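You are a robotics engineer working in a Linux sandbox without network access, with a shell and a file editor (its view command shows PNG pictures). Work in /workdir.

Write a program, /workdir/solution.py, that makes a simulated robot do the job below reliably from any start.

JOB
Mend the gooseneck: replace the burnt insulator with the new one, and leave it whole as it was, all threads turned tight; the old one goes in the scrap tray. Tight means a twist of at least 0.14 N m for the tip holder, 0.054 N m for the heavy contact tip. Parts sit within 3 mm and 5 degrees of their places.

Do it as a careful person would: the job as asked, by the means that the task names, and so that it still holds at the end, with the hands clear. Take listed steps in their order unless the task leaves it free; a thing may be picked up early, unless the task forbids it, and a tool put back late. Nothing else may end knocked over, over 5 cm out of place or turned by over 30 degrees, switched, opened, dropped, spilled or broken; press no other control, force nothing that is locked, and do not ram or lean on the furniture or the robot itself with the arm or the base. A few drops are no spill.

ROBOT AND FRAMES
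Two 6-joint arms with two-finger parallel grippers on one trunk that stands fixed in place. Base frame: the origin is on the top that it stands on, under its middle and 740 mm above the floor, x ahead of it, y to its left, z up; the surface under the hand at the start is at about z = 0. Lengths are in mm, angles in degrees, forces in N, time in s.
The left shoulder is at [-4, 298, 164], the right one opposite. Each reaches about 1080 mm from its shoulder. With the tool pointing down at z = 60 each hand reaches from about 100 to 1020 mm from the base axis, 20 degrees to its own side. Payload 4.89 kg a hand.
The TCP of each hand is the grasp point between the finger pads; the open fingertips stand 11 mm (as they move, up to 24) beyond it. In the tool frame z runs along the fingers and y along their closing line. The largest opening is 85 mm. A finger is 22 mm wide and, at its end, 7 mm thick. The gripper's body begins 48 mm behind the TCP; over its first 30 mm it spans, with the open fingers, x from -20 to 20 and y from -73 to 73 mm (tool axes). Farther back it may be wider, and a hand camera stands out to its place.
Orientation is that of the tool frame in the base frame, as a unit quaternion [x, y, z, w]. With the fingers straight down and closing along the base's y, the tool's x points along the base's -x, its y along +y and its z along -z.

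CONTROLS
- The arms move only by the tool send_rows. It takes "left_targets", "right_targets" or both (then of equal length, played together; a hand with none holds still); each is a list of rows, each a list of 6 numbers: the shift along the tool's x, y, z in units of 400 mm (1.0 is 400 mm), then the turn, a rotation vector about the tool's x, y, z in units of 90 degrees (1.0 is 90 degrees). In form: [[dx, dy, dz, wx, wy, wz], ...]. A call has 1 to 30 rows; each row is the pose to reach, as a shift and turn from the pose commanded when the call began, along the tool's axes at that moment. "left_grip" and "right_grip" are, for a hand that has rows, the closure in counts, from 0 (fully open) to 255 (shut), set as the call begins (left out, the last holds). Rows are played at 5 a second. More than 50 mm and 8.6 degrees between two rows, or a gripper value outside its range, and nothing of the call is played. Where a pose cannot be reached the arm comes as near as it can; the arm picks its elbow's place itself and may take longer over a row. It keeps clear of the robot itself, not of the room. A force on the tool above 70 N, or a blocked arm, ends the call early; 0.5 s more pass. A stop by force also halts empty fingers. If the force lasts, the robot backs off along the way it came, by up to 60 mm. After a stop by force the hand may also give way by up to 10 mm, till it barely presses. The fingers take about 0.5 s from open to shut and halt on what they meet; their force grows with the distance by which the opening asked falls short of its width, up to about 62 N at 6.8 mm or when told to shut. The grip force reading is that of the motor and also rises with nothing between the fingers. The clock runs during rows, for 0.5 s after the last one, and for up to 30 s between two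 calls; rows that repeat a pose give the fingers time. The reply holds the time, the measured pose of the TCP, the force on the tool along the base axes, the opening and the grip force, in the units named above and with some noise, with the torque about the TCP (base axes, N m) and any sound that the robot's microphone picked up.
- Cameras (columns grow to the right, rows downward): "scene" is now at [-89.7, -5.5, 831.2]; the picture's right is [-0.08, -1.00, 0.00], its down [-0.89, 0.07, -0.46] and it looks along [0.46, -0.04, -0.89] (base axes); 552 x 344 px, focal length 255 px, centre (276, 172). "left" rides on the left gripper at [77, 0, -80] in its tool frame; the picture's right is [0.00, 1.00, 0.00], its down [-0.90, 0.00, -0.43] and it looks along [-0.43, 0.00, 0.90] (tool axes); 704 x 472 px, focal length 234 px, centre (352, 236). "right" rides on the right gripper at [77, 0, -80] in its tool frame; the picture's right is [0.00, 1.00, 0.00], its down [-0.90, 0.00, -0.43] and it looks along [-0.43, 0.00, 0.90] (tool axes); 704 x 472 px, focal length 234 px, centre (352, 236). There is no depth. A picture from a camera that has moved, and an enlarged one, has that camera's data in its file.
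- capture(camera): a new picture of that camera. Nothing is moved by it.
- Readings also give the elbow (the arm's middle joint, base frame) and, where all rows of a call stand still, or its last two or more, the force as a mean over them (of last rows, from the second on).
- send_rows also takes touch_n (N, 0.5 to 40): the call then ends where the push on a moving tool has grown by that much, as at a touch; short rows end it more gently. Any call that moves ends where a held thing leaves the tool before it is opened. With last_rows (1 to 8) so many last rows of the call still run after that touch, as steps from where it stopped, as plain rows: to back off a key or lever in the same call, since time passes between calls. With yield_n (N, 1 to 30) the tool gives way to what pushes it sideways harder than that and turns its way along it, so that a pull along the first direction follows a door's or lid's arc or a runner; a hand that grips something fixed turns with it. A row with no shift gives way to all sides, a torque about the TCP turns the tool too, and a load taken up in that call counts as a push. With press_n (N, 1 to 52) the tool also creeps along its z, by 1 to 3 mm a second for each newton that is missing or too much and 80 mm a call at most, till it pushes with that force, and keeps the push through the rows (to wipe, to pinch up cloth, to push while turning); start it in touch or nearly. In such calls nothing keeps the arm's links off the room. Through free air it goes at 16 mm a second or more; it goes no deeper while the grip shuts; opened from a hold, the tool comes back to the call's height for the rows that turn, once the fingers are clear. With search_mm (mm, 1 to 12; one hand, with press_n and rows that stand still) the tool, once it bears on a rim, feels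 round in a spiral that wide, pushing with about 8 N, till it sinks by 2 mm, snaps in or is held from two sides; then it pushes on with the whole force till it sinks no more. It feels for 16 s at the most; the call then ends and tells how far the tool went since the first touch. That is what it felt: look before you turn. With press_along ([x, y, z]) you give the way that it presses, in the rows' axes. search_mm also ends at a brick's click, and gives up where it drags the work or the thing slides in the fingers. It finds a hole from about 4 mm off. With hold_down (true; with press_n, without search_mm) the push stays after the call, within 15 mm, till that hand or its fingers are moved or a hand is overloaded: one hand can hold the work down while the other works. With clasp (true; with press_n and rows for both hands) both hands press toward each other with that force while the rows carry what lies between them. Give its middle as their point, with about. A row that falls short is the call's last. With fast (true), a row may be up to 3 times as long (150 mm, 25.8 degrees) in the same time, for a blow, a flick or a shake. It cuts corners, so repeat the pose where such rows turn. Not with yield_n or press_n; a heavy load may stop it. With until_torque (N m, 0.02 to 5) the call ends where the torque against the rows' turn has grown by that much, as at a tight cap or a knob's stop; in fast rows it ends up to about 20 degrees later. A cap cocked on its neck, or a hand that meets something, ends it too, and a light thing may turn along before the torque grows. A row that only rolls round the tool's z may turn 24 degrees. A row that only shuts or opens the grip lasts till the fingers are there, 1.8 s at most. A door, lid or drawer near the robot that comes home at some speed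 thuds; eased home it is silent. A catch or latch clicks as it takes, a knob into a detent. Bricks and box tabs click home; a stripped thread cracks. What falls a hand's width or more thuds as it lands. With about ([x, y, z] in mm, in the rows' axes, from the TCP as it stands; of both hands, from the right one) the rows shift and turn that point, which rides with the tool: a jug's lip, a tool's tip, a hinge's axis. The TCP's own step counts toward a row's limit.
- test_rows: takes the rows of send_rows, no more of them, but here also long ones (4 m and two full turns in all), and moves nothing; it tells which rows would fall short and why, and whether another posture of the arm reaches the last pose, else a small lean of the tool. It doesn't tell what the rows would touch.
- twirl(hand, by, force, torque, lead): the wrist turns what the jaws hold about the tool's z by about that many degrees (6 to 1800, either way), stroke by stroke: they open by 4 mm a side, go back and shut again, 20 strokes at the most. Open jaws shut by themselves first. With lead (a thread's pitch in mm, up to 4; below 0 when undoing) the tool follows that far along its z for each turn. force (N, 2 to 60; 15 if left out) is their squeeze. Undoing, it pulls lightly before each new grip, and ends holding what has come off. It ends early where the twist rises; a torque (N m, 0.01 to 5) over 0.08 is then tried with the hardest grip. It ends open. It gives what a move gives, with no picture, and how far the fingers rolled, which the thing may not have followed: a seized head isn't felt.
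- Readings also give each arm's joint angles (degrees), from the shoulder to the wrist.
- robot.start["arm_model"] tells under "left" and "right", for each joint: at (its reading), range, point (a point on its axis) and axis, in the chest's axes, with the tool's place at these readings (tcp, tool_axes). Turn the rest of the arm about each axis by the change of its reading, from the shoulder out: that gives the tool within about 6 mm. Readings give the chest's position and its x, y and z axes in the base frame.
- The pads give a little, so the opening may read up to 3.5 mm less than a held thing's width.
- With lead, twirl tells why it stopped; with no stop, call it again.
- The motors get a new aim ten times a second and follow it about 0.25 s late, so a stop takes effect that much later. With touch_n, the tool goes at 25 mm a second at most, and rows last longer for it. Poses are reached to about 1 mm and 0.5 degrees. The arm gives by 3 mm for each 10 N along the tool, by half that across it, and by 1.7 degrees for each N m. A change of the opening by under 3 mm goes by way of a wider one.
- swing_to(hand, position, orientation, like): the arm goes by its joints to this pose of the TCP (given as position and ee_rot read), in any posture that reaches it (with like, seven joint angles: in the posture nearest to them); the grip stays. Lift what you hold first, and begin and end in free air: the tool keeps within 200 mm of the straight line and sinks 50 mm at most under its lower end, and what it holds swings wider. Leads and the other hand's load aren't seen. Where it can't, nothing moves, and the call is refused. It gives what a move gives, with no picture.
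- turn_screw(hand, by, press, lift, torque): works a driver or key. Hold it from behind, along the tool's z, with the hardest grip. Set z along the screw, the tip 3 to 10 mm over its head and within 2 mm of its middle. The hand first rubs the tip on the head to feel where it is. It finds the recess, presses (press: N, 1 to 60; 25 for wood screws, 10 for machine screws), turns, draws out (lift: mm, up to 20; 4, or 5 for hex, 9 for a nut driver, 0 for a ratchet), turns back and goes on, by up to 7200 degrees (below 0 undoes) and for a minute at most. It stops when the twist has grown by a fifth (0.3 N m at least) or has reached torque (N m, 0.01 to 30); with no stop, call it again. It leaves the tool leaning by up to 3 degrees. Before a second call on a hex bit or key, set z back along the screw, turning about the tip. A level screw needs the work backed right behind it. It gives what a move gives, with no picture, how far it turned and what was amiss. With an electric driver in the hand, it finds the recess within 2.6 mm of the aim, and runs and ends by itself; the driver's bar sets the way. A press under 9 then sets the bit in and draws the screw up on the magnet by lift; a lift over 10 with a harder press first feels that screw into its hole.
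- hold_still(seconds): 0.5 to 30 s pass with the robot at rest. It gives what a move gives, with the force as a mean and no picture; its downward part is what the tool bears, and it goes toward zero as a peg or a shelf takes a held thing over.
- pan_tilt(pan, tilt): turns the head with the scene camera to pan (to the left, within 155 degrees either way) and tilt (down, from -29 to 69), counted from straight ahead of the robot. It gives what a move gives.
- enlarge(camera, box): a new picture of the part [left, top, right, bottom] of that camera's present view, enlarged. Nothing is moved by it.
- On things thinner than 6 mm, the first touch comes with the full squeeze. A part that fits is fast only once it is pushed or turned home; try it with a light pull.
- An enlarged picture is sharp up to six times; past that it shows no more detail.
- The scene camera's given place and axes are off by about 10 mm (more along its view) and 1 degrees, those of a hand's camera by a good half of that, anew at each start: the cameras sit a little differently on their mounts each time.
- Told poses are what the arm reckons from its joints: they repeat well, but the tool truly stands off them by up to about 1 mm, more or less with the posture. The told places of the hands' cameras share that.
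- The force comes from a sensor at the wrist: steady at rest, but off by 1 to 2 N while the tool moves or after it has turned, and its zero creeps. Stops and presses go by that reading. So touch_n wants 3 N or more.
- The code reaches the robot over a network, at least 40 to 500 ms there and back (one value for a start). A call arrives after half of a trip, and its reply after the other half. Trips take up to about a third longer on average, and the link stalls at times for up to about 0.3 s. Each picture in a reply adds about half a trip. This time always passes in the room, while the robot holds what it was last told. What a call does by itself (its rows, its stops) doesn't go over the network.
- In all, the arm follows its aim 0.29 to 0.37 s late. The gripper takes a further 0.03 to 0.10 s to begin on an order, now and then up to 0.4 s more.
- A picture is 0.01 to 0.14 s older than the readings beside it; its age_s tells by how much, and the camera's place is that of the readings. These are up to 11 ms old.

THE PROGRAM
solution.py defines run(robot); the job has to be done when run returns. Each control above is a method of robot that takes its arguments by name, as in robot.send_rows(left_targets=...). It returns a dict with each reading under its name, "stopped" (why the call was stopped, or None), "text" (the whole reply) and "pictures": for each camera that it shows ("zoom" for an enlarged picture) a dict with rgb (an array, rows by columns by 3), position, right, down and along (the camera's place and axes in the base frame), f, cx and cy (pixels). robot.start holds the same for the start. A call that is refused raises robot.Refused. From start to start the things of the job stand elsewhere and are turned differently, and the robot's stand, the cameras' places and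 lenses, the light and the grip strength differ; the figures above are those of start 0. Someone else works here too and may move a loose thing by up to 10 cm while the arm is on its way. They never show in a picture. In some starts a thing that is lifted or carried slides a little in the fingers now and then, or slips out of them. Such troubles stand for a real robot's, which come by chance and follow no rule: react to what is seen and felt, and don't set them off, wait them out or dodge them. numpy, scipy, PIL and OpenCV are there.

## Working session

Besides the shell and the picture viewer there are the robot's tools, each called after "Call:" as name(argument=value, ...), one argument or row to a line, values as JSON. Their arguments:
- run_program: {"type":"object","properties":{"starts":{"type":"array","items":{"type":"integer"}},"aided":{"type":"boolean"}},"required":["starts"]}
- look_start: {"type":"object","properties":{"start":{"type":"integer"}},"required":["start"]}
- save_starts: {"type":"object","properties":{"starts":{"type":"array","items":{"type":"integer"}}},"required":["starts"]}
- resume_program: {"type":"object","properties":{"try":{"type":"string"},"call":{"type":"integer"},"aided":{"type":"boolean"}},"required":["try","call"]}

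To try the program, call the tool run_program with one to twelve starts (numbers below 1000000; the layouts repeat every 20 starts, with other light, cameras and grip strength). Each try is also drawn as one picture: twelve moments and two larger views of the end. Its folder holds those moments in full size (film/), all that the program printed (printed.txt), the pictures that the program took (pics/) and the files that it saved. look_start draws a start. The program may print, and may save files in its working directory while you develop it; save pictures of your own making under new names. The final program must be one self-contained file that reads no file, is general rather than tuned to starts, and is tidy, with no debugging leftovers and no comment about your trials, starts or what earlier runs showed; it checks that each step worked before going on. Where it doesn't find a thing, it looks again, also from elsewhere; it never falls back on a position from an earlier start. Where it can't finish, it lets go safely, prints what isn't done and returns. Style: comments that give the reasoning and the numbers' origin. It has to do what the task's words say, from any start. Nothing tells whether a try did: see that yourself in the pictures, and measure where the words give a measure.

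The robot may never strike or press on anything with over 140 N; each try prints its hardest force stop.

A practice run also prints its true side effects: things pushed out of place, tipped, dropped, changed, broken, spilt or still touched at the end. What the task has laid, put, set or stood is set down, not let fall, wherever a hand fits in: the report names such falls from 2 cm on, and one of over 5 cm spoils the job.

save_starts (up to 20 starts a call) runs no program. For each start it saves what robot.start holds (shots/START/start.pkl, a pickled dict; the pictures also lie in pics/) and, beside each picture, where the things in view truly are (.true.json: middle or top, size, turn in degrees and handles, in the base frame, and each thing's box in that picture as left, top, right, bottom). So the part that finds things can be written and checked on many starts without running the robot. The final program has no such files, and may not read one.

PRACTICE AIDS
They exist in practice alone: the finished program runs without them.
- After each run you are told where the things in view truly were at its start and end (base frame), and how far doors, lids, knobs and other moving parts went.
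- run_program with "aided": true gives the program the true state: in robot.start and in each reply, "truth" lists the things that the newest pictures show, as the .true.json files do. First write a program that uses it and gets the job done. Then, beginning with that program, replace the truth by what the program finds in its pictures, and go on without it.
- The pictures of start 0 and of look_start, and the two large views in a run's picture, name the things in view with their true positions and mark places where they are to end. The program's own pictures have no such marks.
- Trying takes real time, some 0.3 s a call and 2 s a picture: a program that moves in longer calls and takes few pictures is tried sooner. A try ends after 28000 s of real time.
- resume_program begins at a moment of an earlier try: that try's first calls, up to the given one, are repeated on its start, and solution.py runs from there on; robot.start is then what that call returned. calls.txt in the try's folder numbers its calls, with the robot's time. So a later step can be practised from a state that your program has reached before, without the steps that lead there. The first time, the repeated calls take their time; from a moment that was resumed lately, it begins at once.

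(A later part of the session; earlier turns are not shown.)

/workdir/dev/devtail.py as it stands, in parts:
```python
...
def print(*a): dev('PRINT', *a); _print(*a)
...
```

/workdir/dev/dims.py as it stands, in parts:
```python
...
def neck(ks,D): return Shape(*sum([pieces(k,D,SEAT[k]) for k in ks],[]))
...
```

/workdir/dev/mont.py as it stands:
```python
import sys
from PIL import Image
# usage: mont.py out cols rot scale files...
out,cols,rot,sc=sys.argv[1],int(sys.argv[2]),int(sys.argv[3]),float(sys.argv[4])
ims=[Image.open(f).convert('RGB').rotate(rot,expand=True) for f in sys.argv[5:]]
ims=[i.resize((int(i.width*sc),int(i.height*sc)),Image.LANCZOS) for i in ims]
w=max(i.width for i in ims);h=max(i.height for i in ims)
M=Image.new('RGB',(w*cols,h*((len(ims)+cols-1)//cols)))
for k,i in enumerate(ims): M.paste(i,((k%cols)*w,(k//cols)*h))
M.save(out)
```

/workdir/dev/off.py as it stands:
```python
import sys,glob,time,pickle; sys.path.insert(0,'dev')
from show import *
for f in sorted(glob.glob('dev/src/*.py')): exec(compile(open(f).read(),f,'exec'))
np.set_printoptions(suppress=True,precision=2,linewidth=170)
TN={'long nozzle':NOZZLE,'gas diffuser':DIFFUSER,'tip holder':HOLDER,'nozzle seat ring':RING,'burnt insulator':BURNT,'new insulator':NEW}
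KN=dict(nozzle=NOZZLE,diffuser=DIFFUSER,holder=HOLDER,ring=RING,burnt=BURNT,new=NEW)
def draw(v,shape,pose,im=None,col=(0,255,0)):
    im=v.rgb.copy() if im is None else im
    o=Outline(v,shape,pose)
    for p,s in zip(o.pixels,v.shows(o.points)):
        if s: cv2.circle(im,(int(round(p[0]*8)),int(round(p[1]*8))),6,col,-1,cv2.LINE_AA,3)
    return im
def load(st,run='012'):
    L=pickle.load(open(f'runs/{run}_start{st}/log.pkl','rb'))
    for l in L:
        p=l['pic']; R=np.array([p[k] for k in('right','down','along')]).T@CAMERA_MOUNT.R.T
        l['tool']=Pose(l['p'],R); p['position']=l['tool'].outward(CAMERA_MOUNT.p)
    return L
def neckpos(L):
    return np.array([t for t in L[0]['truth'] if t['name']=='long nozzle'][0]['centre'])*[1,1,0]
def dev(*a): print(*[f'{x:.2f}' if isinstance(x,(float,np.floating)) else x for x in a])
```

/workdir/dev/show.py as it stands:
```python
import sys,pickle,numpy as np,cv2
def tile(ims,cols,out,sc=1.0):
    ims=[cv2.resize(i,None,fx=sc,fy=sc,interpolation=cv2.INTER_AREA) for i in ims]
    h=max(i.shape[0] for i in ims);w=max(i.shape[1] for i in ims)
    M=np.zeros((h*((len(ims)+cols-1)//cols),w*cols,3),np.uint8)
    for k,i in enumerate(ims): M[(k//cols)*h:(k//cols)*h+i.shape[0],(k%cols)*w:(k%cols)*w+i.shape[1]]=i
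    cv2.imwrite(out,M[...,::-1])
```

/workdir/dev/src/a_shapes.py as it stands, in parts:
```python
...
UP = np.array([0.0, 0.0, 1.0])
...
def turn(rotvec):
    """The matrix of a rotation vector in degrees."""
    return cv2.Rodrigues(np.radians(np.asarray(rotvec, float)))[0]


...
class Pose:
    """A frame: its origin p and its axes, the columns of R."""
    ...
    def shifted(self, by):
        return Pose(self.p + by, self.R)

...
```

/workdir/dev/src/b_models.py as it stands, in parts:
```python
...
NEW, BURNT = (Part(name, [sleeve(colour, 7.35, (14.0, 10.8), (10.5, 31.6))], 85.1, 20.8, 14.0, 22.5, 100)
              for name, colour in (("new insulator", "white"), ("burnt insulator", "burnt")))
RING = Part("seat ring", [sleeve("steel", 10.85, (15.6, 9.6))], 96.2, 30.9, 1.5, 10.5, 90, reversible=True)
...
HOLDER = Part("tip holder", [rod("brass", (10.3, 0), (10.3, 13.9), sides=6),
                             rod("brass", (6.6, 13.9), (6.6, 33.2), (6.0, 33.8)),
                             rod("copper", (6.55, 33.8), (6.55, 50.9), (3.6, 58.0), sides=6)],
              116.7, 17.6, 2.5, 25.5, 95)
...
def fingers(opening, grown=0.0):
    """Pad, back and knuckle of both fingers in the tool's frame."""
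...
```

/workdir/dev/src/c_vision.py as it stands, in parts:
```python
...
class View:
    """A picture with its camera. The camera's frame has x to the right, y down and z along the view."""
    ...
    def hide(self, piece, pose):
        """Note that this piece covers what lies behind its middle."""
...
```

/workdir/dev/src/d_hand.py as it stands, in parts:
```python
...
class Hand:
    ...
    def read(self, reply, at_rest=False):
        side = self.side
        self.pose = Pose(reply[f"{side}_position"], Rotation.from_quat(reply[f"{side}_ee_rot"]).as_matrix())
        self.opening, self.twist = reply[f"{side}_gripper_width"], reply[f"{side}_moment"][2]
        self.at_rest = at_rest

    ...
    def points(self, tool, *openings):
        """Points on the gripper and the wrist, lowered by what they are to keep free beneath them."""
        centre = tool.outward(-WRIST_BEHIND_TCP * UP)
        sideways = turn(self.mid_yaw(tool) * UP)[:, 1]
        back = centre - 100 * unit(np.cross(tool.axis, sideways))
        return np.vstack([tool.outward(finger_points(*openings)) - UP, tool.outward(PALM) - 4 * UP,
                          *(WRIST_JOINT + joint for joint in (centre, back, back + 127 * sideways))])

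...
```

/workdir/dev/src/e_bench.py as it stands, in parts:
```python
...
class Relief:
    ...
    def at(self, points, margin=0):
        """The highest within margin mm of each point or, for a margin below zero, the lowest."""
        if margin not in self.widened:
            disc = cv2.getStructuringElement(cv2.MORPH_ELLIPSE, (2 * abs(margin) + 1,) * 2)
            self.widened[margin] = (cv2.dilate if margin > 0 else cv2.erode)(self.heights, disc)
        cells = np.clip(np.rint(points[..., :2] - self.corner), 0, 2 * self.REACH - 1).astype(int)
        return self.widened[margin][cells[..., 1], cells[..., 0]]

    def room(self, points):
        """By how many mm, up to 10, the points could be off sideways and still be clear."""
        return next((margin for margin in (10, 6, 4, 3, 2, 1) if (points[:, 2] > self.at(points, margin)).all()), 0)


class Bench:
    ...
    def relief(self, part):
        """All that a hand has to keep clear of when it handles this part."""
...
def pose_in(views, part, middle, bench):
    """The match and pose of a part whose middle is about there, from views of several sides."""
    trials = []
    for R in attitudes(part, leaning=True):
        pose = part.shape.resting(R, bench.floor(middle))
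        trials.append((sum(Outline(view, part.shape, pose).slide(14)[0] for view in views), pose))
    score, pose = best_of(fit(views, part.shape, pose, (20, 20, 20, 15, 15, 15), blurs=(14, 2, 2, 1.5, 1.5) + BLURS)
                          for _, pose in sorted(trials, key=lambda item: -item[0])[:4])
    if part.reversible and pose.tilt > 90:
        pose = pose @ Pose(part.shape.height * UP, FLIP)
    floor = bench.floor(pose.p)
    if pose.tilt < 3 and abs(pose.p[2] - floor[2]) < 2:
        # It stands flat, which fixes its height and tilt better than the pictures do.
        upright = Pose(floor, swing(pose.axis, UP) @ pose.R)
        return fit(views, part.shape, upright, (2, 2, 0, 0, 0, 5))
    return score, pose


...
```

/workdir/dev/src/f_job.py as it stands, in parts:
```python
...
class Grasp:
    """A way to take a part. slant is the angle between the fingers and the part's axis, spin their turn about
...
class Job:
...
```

```bash
cd /workdir; grep -v "no room" runs/013_start0/log.txt | cut -c1-200; head -12 runs/013_start12/log.txt; python - <<'E'
import pickle
s,R=pickle.load(open('runs/013_start0/replies.pkl','rb'))
n=0
for i,(k,kw,r) in enumerate(R):
    if k=='test_rows' and any('short' in x for x in r) and n<2: print(i,r['text']); n+=1
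    if k=='send_rows' and 45<i<75: print(i,len(kw['left_targets']),kw.get('touch_n'),r['left_position'],r['left_contact_force'],(r['stopped'] or '')[:30])
E
```

```text
[0 0s] STEP find the gooseneck, the tray and the new insulator
[19 24s] cal [-4.51 -5.28  5.31 -0.57 -0.21  0.14  0.15 -5.66 -0.16] [300.16 -99.93   0.  ] [0.86 0.83 0.9  0.84 0.78 0.75 0.84 0.74]
[23 36s] flat red 0.77 [300.03  40.83   0.  ]
[24 36s] flat dark 0.97 [ 325.05 -249.96    0.  ]
[28 40s] lead new insulator 0.88 [ 387.49 -166.97   15.8 ] 0.42   T[387.0, -167.0, 16.0] 0
[38 60s] examine new insulator 0.86 [ 386.98 -166.94   15.8 ] 0.00   T[387.0, -167.0, 16.0] 0
[38 60s] STEP take off the nozzle
[44 73s] confirm nozzle 0.95 [-0.42 -0.04  0.  ]   T[300.0, -100.0, 142.0] 0
[49 81s] confirm nozzle 0.93 [0.64 0.22 0.  ]   T[300.0, -100.0, 142.0] 0
[51 85s] closed nozzle 28.10 [0.42 0.04 0.1 ] 51.78 0 44.00 [-0.   0.  44.4]
[52 87s] heard pop [300.8, -100.0, 165.5]
[58 95s] empty [ 380.16 -239.93   13.  ] 0
[62 100s] in_hand nozzle 0.15 0.34 [-0.02 -0.04 -0.02  0.  ] [-11.72   0.01  11.06  23.38]   T[378.0, -239.0, 50.0] 4
[63 103s] set nozzle [ 0.5  -0.57 37.8 ] 180.00
[63 103s] PRINT Setback: the nozzle did not come down where it should
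[70 111s] empty [ 380.16 -239.93   13.  ] 0
[74 116s] in_hand nozzle 0.16 0.35 [ 0.   -0.07 -0.01  0.  ] [-14.58  -0.15  13.87  28.24]   T[379.0, -239.0, 50.0] 4
[75 119s] set nozzle [-12.63  -0.42  24.25] 151.76
[75 119s] PRINT Setback: the nozzle did not come down where it should
[82 127s] empty [ 380.16 -239.93   13.  ] 0
[86 133s] in_hand nozzle 0.36 0.50 [ 0.03 -0.01  0.14 28.26] [12.69 -0.1  18.69  8.21]   T[375.0, -239.0, 68.0] 26
[88 137s] set nozzle [2.97 0.2  5.72] 171.78
[91 142s] STEP take off the gas diffuser
[96 147s] confirm gas diffuser 0.85 [-0.31  0.09  0.  ]   T[300.0, -100.0, 140.0] 0
[101 154s] confirm gas diffuser 0.85 [-0.18 -0.13  0.  ]   T[300.0, -100.0, 140.0] 0
[103 157s] closed gas diffuser 19.90 [-0.58 -0.33  0.36] 51.85 0 36.00 [-0.    0.   26.84]
[110 166s] empty [ 310.16 -219.93   13.  ] 0
[114 172s] in_hand gas diffuser 0.68 0.90 [-0.08 -0.05  0.09  0.01] [-0.04 -0.08 -0.42  3.  ]   T[312.0, -220.0, 61.0] 0
[116 177s] set gas diffuser [ 1.05 -0.55  0.8 ] 177.00
[119 182s] STEP take off the tip holder
[124 191s] confirm tip holder 0.89 [0.22 0.16 0.  ]   T[300.0, -100.0, 134.0] 0
[129 200s] confirm tip holder 0.91 [-0.01  0.1   0.  ]   T[300.0, -100.0, 134.0] 0
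[131 203s] closed tip holder 17.60 [-0.47 -0.13  0.68] -128.30 0 33.60 [-0.    0.   34.92]
[132 204s] pull 0 0.00 [ 4.65  0.   -1.65]
[135 210s] pull 1 0.00 [5.75 1.   0.98]
[141 222s] pull 2 0.00 [ 5.75  0.5  -2.18]
[147 234s] pull 3 0.00 [ 5.85  0.6  -2.25]
[153 246s] pull 4 0.00 [ 5.95  0.9  -2.32]
[159 258s] pull 5 1.70 [ 5.95  0.5  -0.48]
[224 304s] PRINT Stopped: one step went wrong again and again. Not done: take off the tip holder; take off the seat ring; put the burnt insulator in the scrap tray; put on the new insulator; put on th
[276 355s] PRINT Setback: left hand out of reach, approached as far as the arm can
[278 358s] PRINT Setback: left hand out of reach, approached as far as the arm can
[280 360s] PRINT Setback: left hand out of reach, approached as far as the arm can
[280 360s] PRINT The hand could not be cleared.
[0 0s] STEP find the gooseneck, the tray and the new insulator
[19 19s] cal [ 2.02  1.8  -4.05 -0.62 -0.16 -0.37  5.12 -0.22  0.3 ] [300.07 -99.96   0.  ] [0.84 0.82 0.82 0.81 0.81 0.66 0.69 0.57]
[23 29s] flat red 0.73 [300.59  41.28   0.  ]
[24 29s] flat dark 0.96 [ 222.32 -280.46    0.  ]
[28 31s] lead new insulator 0.85 [ 264.5  -178.57   12.9 ] 100.89   T[264.0, -179.0, 13.0] 100
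[38 48s] examine new insulator 0.82 [ 264.15 -179.07   12.49] 100.02   T[264.0, -179.0, 13.0] 100
[38 48s] STEP take off the nozzle
[44 58s] confirm nozzle 0.92 [-0.22  0.17  0.  ]   T[300.0, -100.0, 142.0] 0
[49 65s] confirm nozzle 0.90 [ 0.35 -0.06  0.  ]   T[300.0, -100.0, 142.0] 0
[51 68s] closed nozzle 28.10 [ 0.   -0.24  0.8 ] 51.68 0 44.00 [-0.   0.  44.4]
[52 69s] heard pop [300.4, -100.1, 165.8]
[60 72s] PRINT Setback: there is no room to set the nozzle down
46 2 4 [299.0, -99.7, 155.5] [-0.3, 0.3, -0.1] 
49 2 None [300.9, -100.2, 150.5] [0.1, -0.3, 0.5] 
50 1 None [300.8, -99.7, 150.5] [-0.3, 1.8, 0.6] 
51 5 None [300.8, -100.0, 165.5] [-0.1, 0.1, -1.7] 
52 6 None [300.6, -99.7, 220.4] [0.2, 0.0, -1.7] 
53 1 None [300.9, -99.6, 245.2] [0.1, -0.6, -1.4] 
55 4 None [380.0, -240.1, 244.6] [-0.1, 0.0, -1.3] 
58 1 None [379.8, -239.8, 244.8] [-0.6, -0.2, -0.7] 
59 7 None [380.5, -239.9, 95.3] [-0.3, 0.1, 6.5] 
62 6 4 [381.0, -240.5, 95.3] [-0.4, -0.4, 1.3] stopped in row 2 (left hand): 
64 4 None [380.2, -239.6, 115.6] [0.0, -0.5, -1.7] 
65 3 None [380.1, -239.8, 244.6] [-0.2, 0.3, -2.4] 
67 1 None [380.2, -239.9, 244.6] [0.0, 0.4, -1.8] 
70 1 None [380.2, -239.9, 244.6] [-0.6, 0.5, -2.2] 
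71 7 None [381.1, -239.6, 95.3] [-1.2, 2.0, 5.0] 
74 5 4 [382.6, -240.2, 95.4] [-1.3, -0.3, 0.8] stopped in row 3 (left hand): 
162 left hand would fall short: row 2, 3 (row 2: the arm would meet the other arm; short by 13.0 mm and 4.0 degrees; no clear posture reaches the last pose from here; it does with the tool turned by [-15.0, 0.0, 1.0] degrees about the base axes)
163 left hand would fall short: row 5, 6 (row 5: the arm would meet the other arm; short by 16.0 mm and 12.0 degrees; no clear posture reaches the last pose from here; it does with the tool turned by [0.0, 15.0, 0.0] degrees about the base axes)
```

View /workdir/runs/013_start0/film.png

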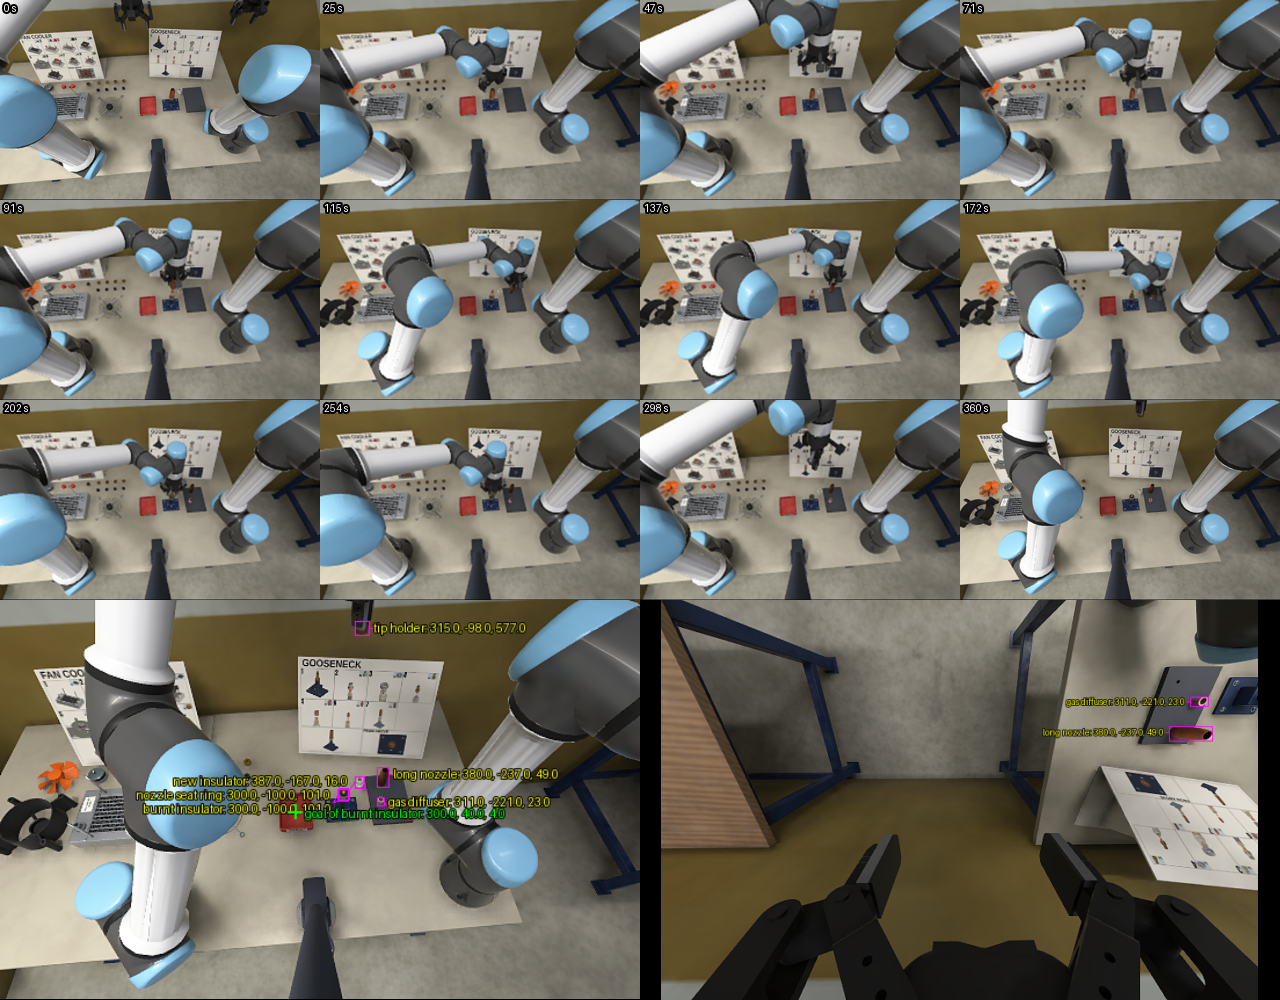

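```bash
cd /workdir; cat > dev/calls.py <<'E'
import pickle,sys
s,R=pickle.load(open(f'/workdir/runs/{sys.argv[1]}/replies.pkl','rb'))
for i,(k,kw,r) in enumerate(R):
    if int(sys.argv[2])<=i+1<=int(sys.argv[3]):
        if isinstance(r,str): print(i+1,k,'REFUSED',r); continue
        print(i+1,k[:5],len(kw.get('left_targets',[])),{a[-4:]:b for a,b in kw.items() if 'targets' not in a and a not in('camera','box','seconds')},*[r.get(x,'') for x in('time','left_position','left_contact_force')],r.get('left_moment',[0,0,''])[2],r.get('left_gripper_width',''),r.get('left_gripper_force',''),(r['stopped'] or '')[11:90],r.get('heard',''),*[(t['centre'],t['tilt'],t['yaw']) for t in r.get('truth',[]) if len(sys.argv)>4 and sys.argv[4] in t['name'] and k=='enlarge'],r['text'][:200] if k=='test_rows' and 'would fall' in r['text'] else '')
E
python dev/calls.py 013_start0 50 90 long; ls runs/013_start0/pics | grep png | tr '\n' ' '; cd runs/013_start0/pics; python ../../../dev/mont.py /workdir/pics/a.png 2 0 0.7 049_zoom.png 058_zoom.png 062_zoom.png 086_zoom.png
```

```text
50 send_ 2 {} 83.2 [300.9, -100.2, 150.5] [0.1, -0.3, 0.5] 0.0 43.7 0.1   
51 send_ 1 {'grip': 255} 85.2 [300.8, -99.7, 150.5] [-0.3, 1.8, 0.6] 0.02 28.1 61.7   
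52 send_ 5 {} 87.2 [300.8, -100.0, 165.5] [-0.1, 0.1, -1.7] -0.02 28.1 61.9  pop 
53 send_ 6 {} 89.4 [300.6, -99.7, 220.4] [0.2, 0.0, -1.7] -0.02 28.1 61.5   
54 send_ 1 {} 90.6 [300.9, -99.6, 245.2] [0.1, -0.6, -1.4] -0.02 28.1 62.0   
55 test_ 2 {}         
56 send_ 4 {} 93.4 [380.0, -240.1, 244.6] [-0.1, 0.0, -1.3] -0.01 28.1 62.0   
57 hold_ 0 {} 94.8 [379.8, -239.8, 244.8] [-0.6, -0.4, -0.9] -0.03 28.1 61.3   
58 enlar 0 {}         ([379.0, -240.0, 237.0], 0, -90.0) 
59 send_ 1 {} 96.7 [379.8, -239.8, 244.8] [-0.6, -0.2, -0.7] -0.01 28.1 61.8   
60 send_ 7 {} 99.0 [380.5, -239.9, 95.3] [-0.3, 0.1, 6.5] -0.01 24.2 61.8   
61 hold_ 0 {} 100.5 [380.4, -240.0, 95.2] [-0.1, 0.2, 6.6] -0.01 24.2 61.5   
62 enlar 0 {}         ([378.0, -239.0, 50.0], 4, -106.0) 
63 send_ 6 {'ch_n': 4} 102.9 [381.0, -240.5, 95.3] [-0.4, -0.4, 1.3] 0.0 24.2 61.8 row 2 (left hand): the force on the tool changed by as much as was asked; the c  
64 hold_ 0 {} 104.2 [380.8, -240.4, 95.3] [-0.2, -0.4, -0.2] 0.01 23.8 61.7   
65 send_ 4 {} 106.0 [380.2, -239.6, 115.6] [0.0, -0.5, -1.7] -0.04 23.8 61.8   
66 send_ 3 {} 107.6 [380.1, -239.8, 244.6] [-0.2, 0.3, -2.4] -0.03 23.8 61.9   
67 test_ 2 {}         
68 send_ 1 {} 109.7 [380.2, -239.9, 244.6] [0.0, 0.4, -1.8] -0.03 23.8 62.4   
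69 hold_ 0 {} 111.0 [380.2, -239.9, 244.6] [-0.4, 0.5, -1.9] -0.03 23.8 61.6   
70 enlar 0 {}         ([378.0, -239.0, 199.0], 4, -106.0) 
71 send_ 1 {} 112.8 [380.2, -239.9, 244.6] [-0.6, 0.5, -2.2] -0.02 23.8 62.0   
72 send_ 7 {} 115.2 [381.1, -239.6, 95.3] [-1.2, 2.0, 5.0] -0.02 23.8 61.8   
73 hold_ 0 {} 116.5 [381.1, -239.7, 95.3] [-0.9, 1.4, 5.3] -0.02 23.8 61.8   
74 enlar 0 {}         ([379.0, -239.0, 50.0], 4, -106.0) 
75 send_ 5 {'ch_n': 4} 118.8 [382.6, -240.2, 95.4] [-1.3, -0.3, 0.8] -0.02 23.8 61.8 row 3 (left hand): the force on the tool changed by as much as was asked; the c  
76 hold_ 0 {} 120.2 [382.7, -240.1, 95.4] [-1.2, -0.5, 0.4] -0.01 23.8 60.9   
77 send_ 4 {} 122.0 [384.0, -239.9, 114.7] [-0.4, 0.6, -1.7] -0.02 23.8 61.6   
78 send_ 3 {} 123.6 [389.3, -239.5, 246.6] [-0.3, 0.0, -2.1] -0.01 23.8 61.8   
79 test_ 2 {}         
80 send_ 1 {} 125.8 [389.3, -239.7, 246.5] [0.0, -0.5, -1.7] -0.02 23.8 61.5   
81 hold_ 0 {} 127.1 [389.3, -239.7, 246.5] [-0.4, 0.0, -1.9] -0.01 23.8 61.4   
82 enlar 0 {}         ([387.0, -239.0, 201.0], 4, -107.0) 
83 send_ 4 {} 129.5 [404.3, -239.4, 247.0] [0.1, -0.4, -2.3] -0.04 23.8 61.4   
84 send_ 6 {} 131.6 [398.9, -239.4, 107.5] [0.8, -0.6, -2.0] -0.04 23.8 61.5   
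85 hold_ 0 {} 133.0 [399.0, -239.5, 107.7] [0.6, -0.1, -2.3] -0.01 23.8 61.6   
86 enlar 0 {}         ([375.0, -239.0, 68.0], 26, -107.0) 
87 send_ 3 {'ch_n': 4} 135.6 [392.9, -239.5, 96.8] [-0.6, 0.0, -0.4] 0.0 23.8 62.1   
88 send_ 11 {'ch_n': 3} 137.0 [392.6, -239.5, 95.2] [0.2, -0.4, 0.5] -0.02 23.8 61.6 row 3 (left hand): the force on the tool changed by as much as was asked; the c  
89 send_ 1 {'grip': 147} 138.4 [392.6, -239.5, 95.1] [-0.4, -0.5, -0.2] -0.01 35.5 0.1   
90 send_ 2 {} 139.9 [393.3, -239.5, 115.3] [0.6, -0.7, -0.8] -0.03 35.5 0.2   
000_left.png 000_right.png 000_scene.png 005_zoom.png 008_zoom.png 012_zoom.png 013_zoom.png 017_zoom.png 018_zoom.png 021_zoom.png 022_zoom.png 028_zoom.png 029_zoom.png 033_zoom.png 034_zoom.png 039_zoom.png 043_zoom.png 047_zoom.png 055_zoom.png 061_zoom.png 072_zoom.png 077_zoom.png 087_zoom.png 092_zoom.png 101_zoom.png 106_zoom.png 118_zoom.png 124_zoom.png 134_zoom.png 139_zoom.png 150_zoom.png 156_zoom.png Traceback (most recent call last):
  File "/workdir/runs/013_start0/pics/../../../dev/mont.py", line 5, in <module>
    ims=[Image.open(f).convert('RGB').rotate(rot,expand=True) for f in sys.argv[5:]]
         ~~~~~~~~~~^^^
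    fp = builtins.open(filename, "rb")
FileNotFoundError: [Errno 2] No such file or directory: '049_zoom.png'
```

View /workdir/pics/a.png

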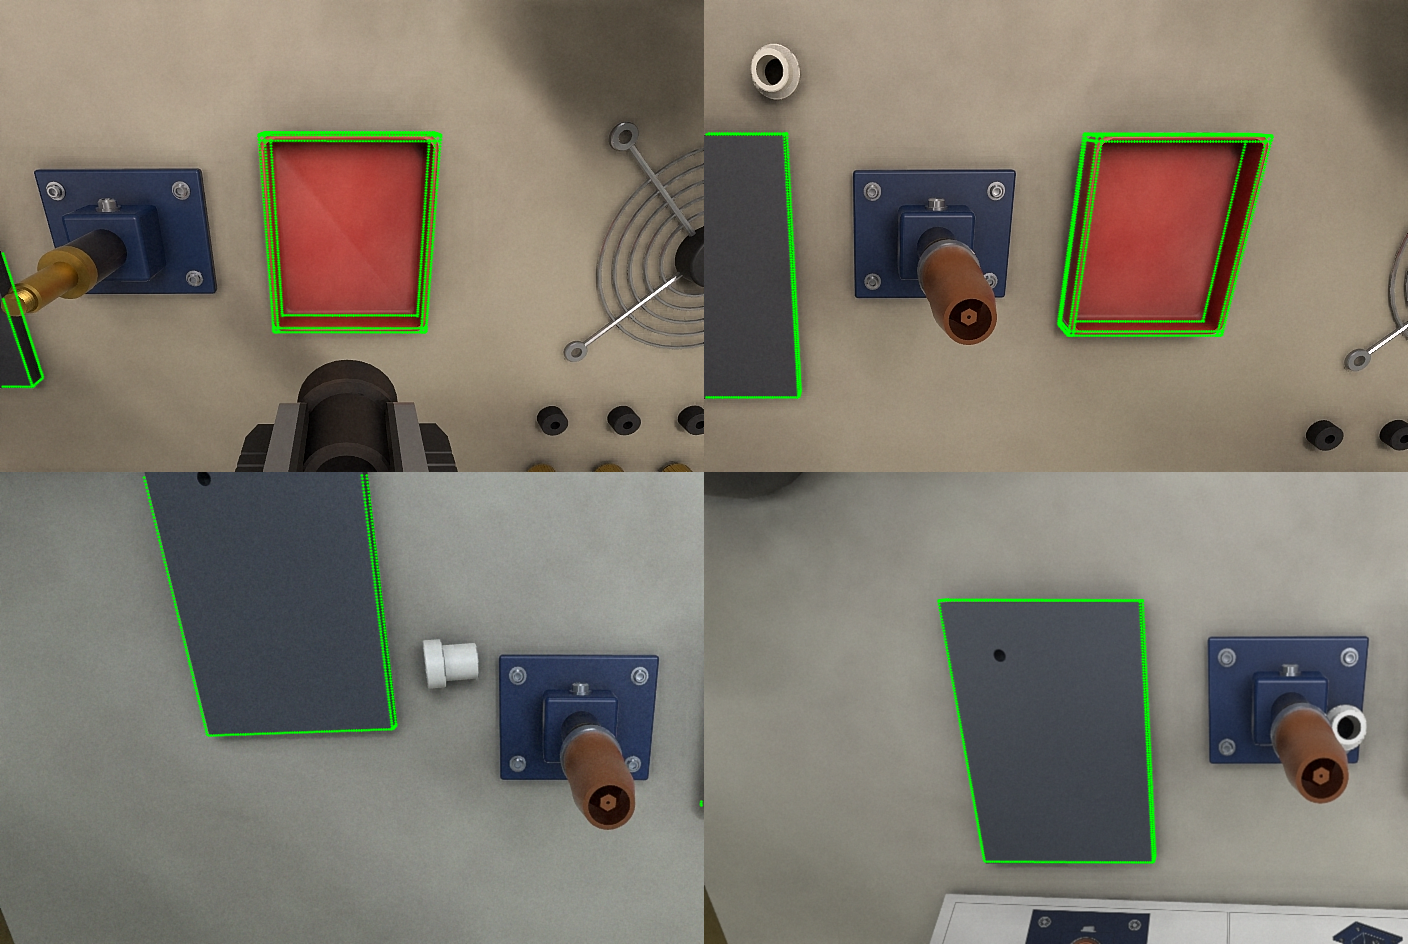

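```bash
cd /workdir; cat >> dev/off.py <<'E'
class End(BaseException): pass
class Replay:
    class Refused(Exception): pass
    def __init__(s,run,stop=10**9):
        s.start,s.R=pickle.load(open(f'runs/{run}/replies.pkl','rb')); s.i=0; s.stop=stop
        files=sorted(glob.glob(f'runs/{run}/pics/*_zoom.png'),key=lambda f:int(f.split('/')[-1].split('_')[0]))
        s.files=dict(zip([i for i,r in enumerate(s.R) if r[0]=='enlarge' and not isinstance(r[2],str)],files))
        import re
        m=[l for l in open(f'runs/{run}/log.txt') if '] cal ' in l]
        if m:
            g=re.findall(r'\[([^\]]*)\]',m[-1]); n=np.array(g[1].split(),float); s.error=Pose(n[:3],turn(n[3:6])); s.neck=Pose(np.array(g[2].split(),float))
            s.tint=None; s.tint=s.view(min(s.files)+1).bench
    def reply(s,i):
        r=s.R[i][2]
        if i in s.files: r=dict(r,pictures=dict(zoom=dict(r['pictures']['zoom'],rgb=cv2.imread(s.files[i])[...,::-1].copy())))
        return r
    def view(s,n):
        r=[x[2] for x in s.R[:n] if 'left_position' in x[2]][-1]
        v=View(s.reply(n-1)['pictures']['zoom'],r['left_position'],s.error,s.tint)
        for b in fingers(r['left_gripper_width'],1): v.hide(b,v.tool)
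        return v
    def job(s,n):
        "a Job whose next look gives picture n"
        j=Job(s); j.hand.read([x[2] for x in s.R[:n] if 'left_position' in x[2]][-1],True); j.hand.aim=j.hand.pose; s.i=n-1
        j.eye.error,j.eye.bench_tint,j.bench.neck=s.error,s.tint,s.neck
        return j
    def __getattr__(s,k):
        def f(**kw):
            if s.i>=min(s.stop,len(s.R)): raise End
            assert s.R[s.i][0]==k,(s.i,k,s.R[s.i][0]); s.i+=1
            r=s.reply(s.i-1)
            if isinstance(r,str): raise s.Refused(r)
            return r
        return f
E
cat > dev/pics.py <<'E'
exec(open('/workdir/dev/off.py').read())
r=Replay(sys.argv[1]); tile([r.reply(int(n)-1)['pictures']['zoom']['rgb'] for n in sys.argv[4:]],int(sys.argv[2]),'pics/a.png',float(sys.argv[3]))
E
python dev/pics.py 013_start0 3 0.6 49 58 62 114 124 129
cat > dev/t2.py <<'E'
exec(open('dev/off.py').read())
r=Replay('013_start0'); j=r.job(124); B=j.bench
for p in (BURNT,RING,HOLDER): B.places[p]=B.neck.shifted(p.seat*UP)
R=B.relief(HOLDER)
for less in (0,4,8):
    g=Grasp(HOLDER,B.places[HOLDER],0,0,HOLDER.bite+less,0,16); P=j.hand.points(g.tool,g.opening,g.width); print(R.room(P),P[P[:,2]<=R.at(P,10)][:3],R.at(P,10).max())
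E
python dev/t2.py
```

```text
3 [[311.16 -91.13 122.  ]
 [311.16 -91.13 118.2 ]
 [307.49 -91.13 122.  ]] 125.6
3 [[311.16 -91.13 122.2 ]
 [307.49 -91.13 122.2 ]
 [303.83 -91.13 122.2 ]] 125.6
10 [] 125.6
```

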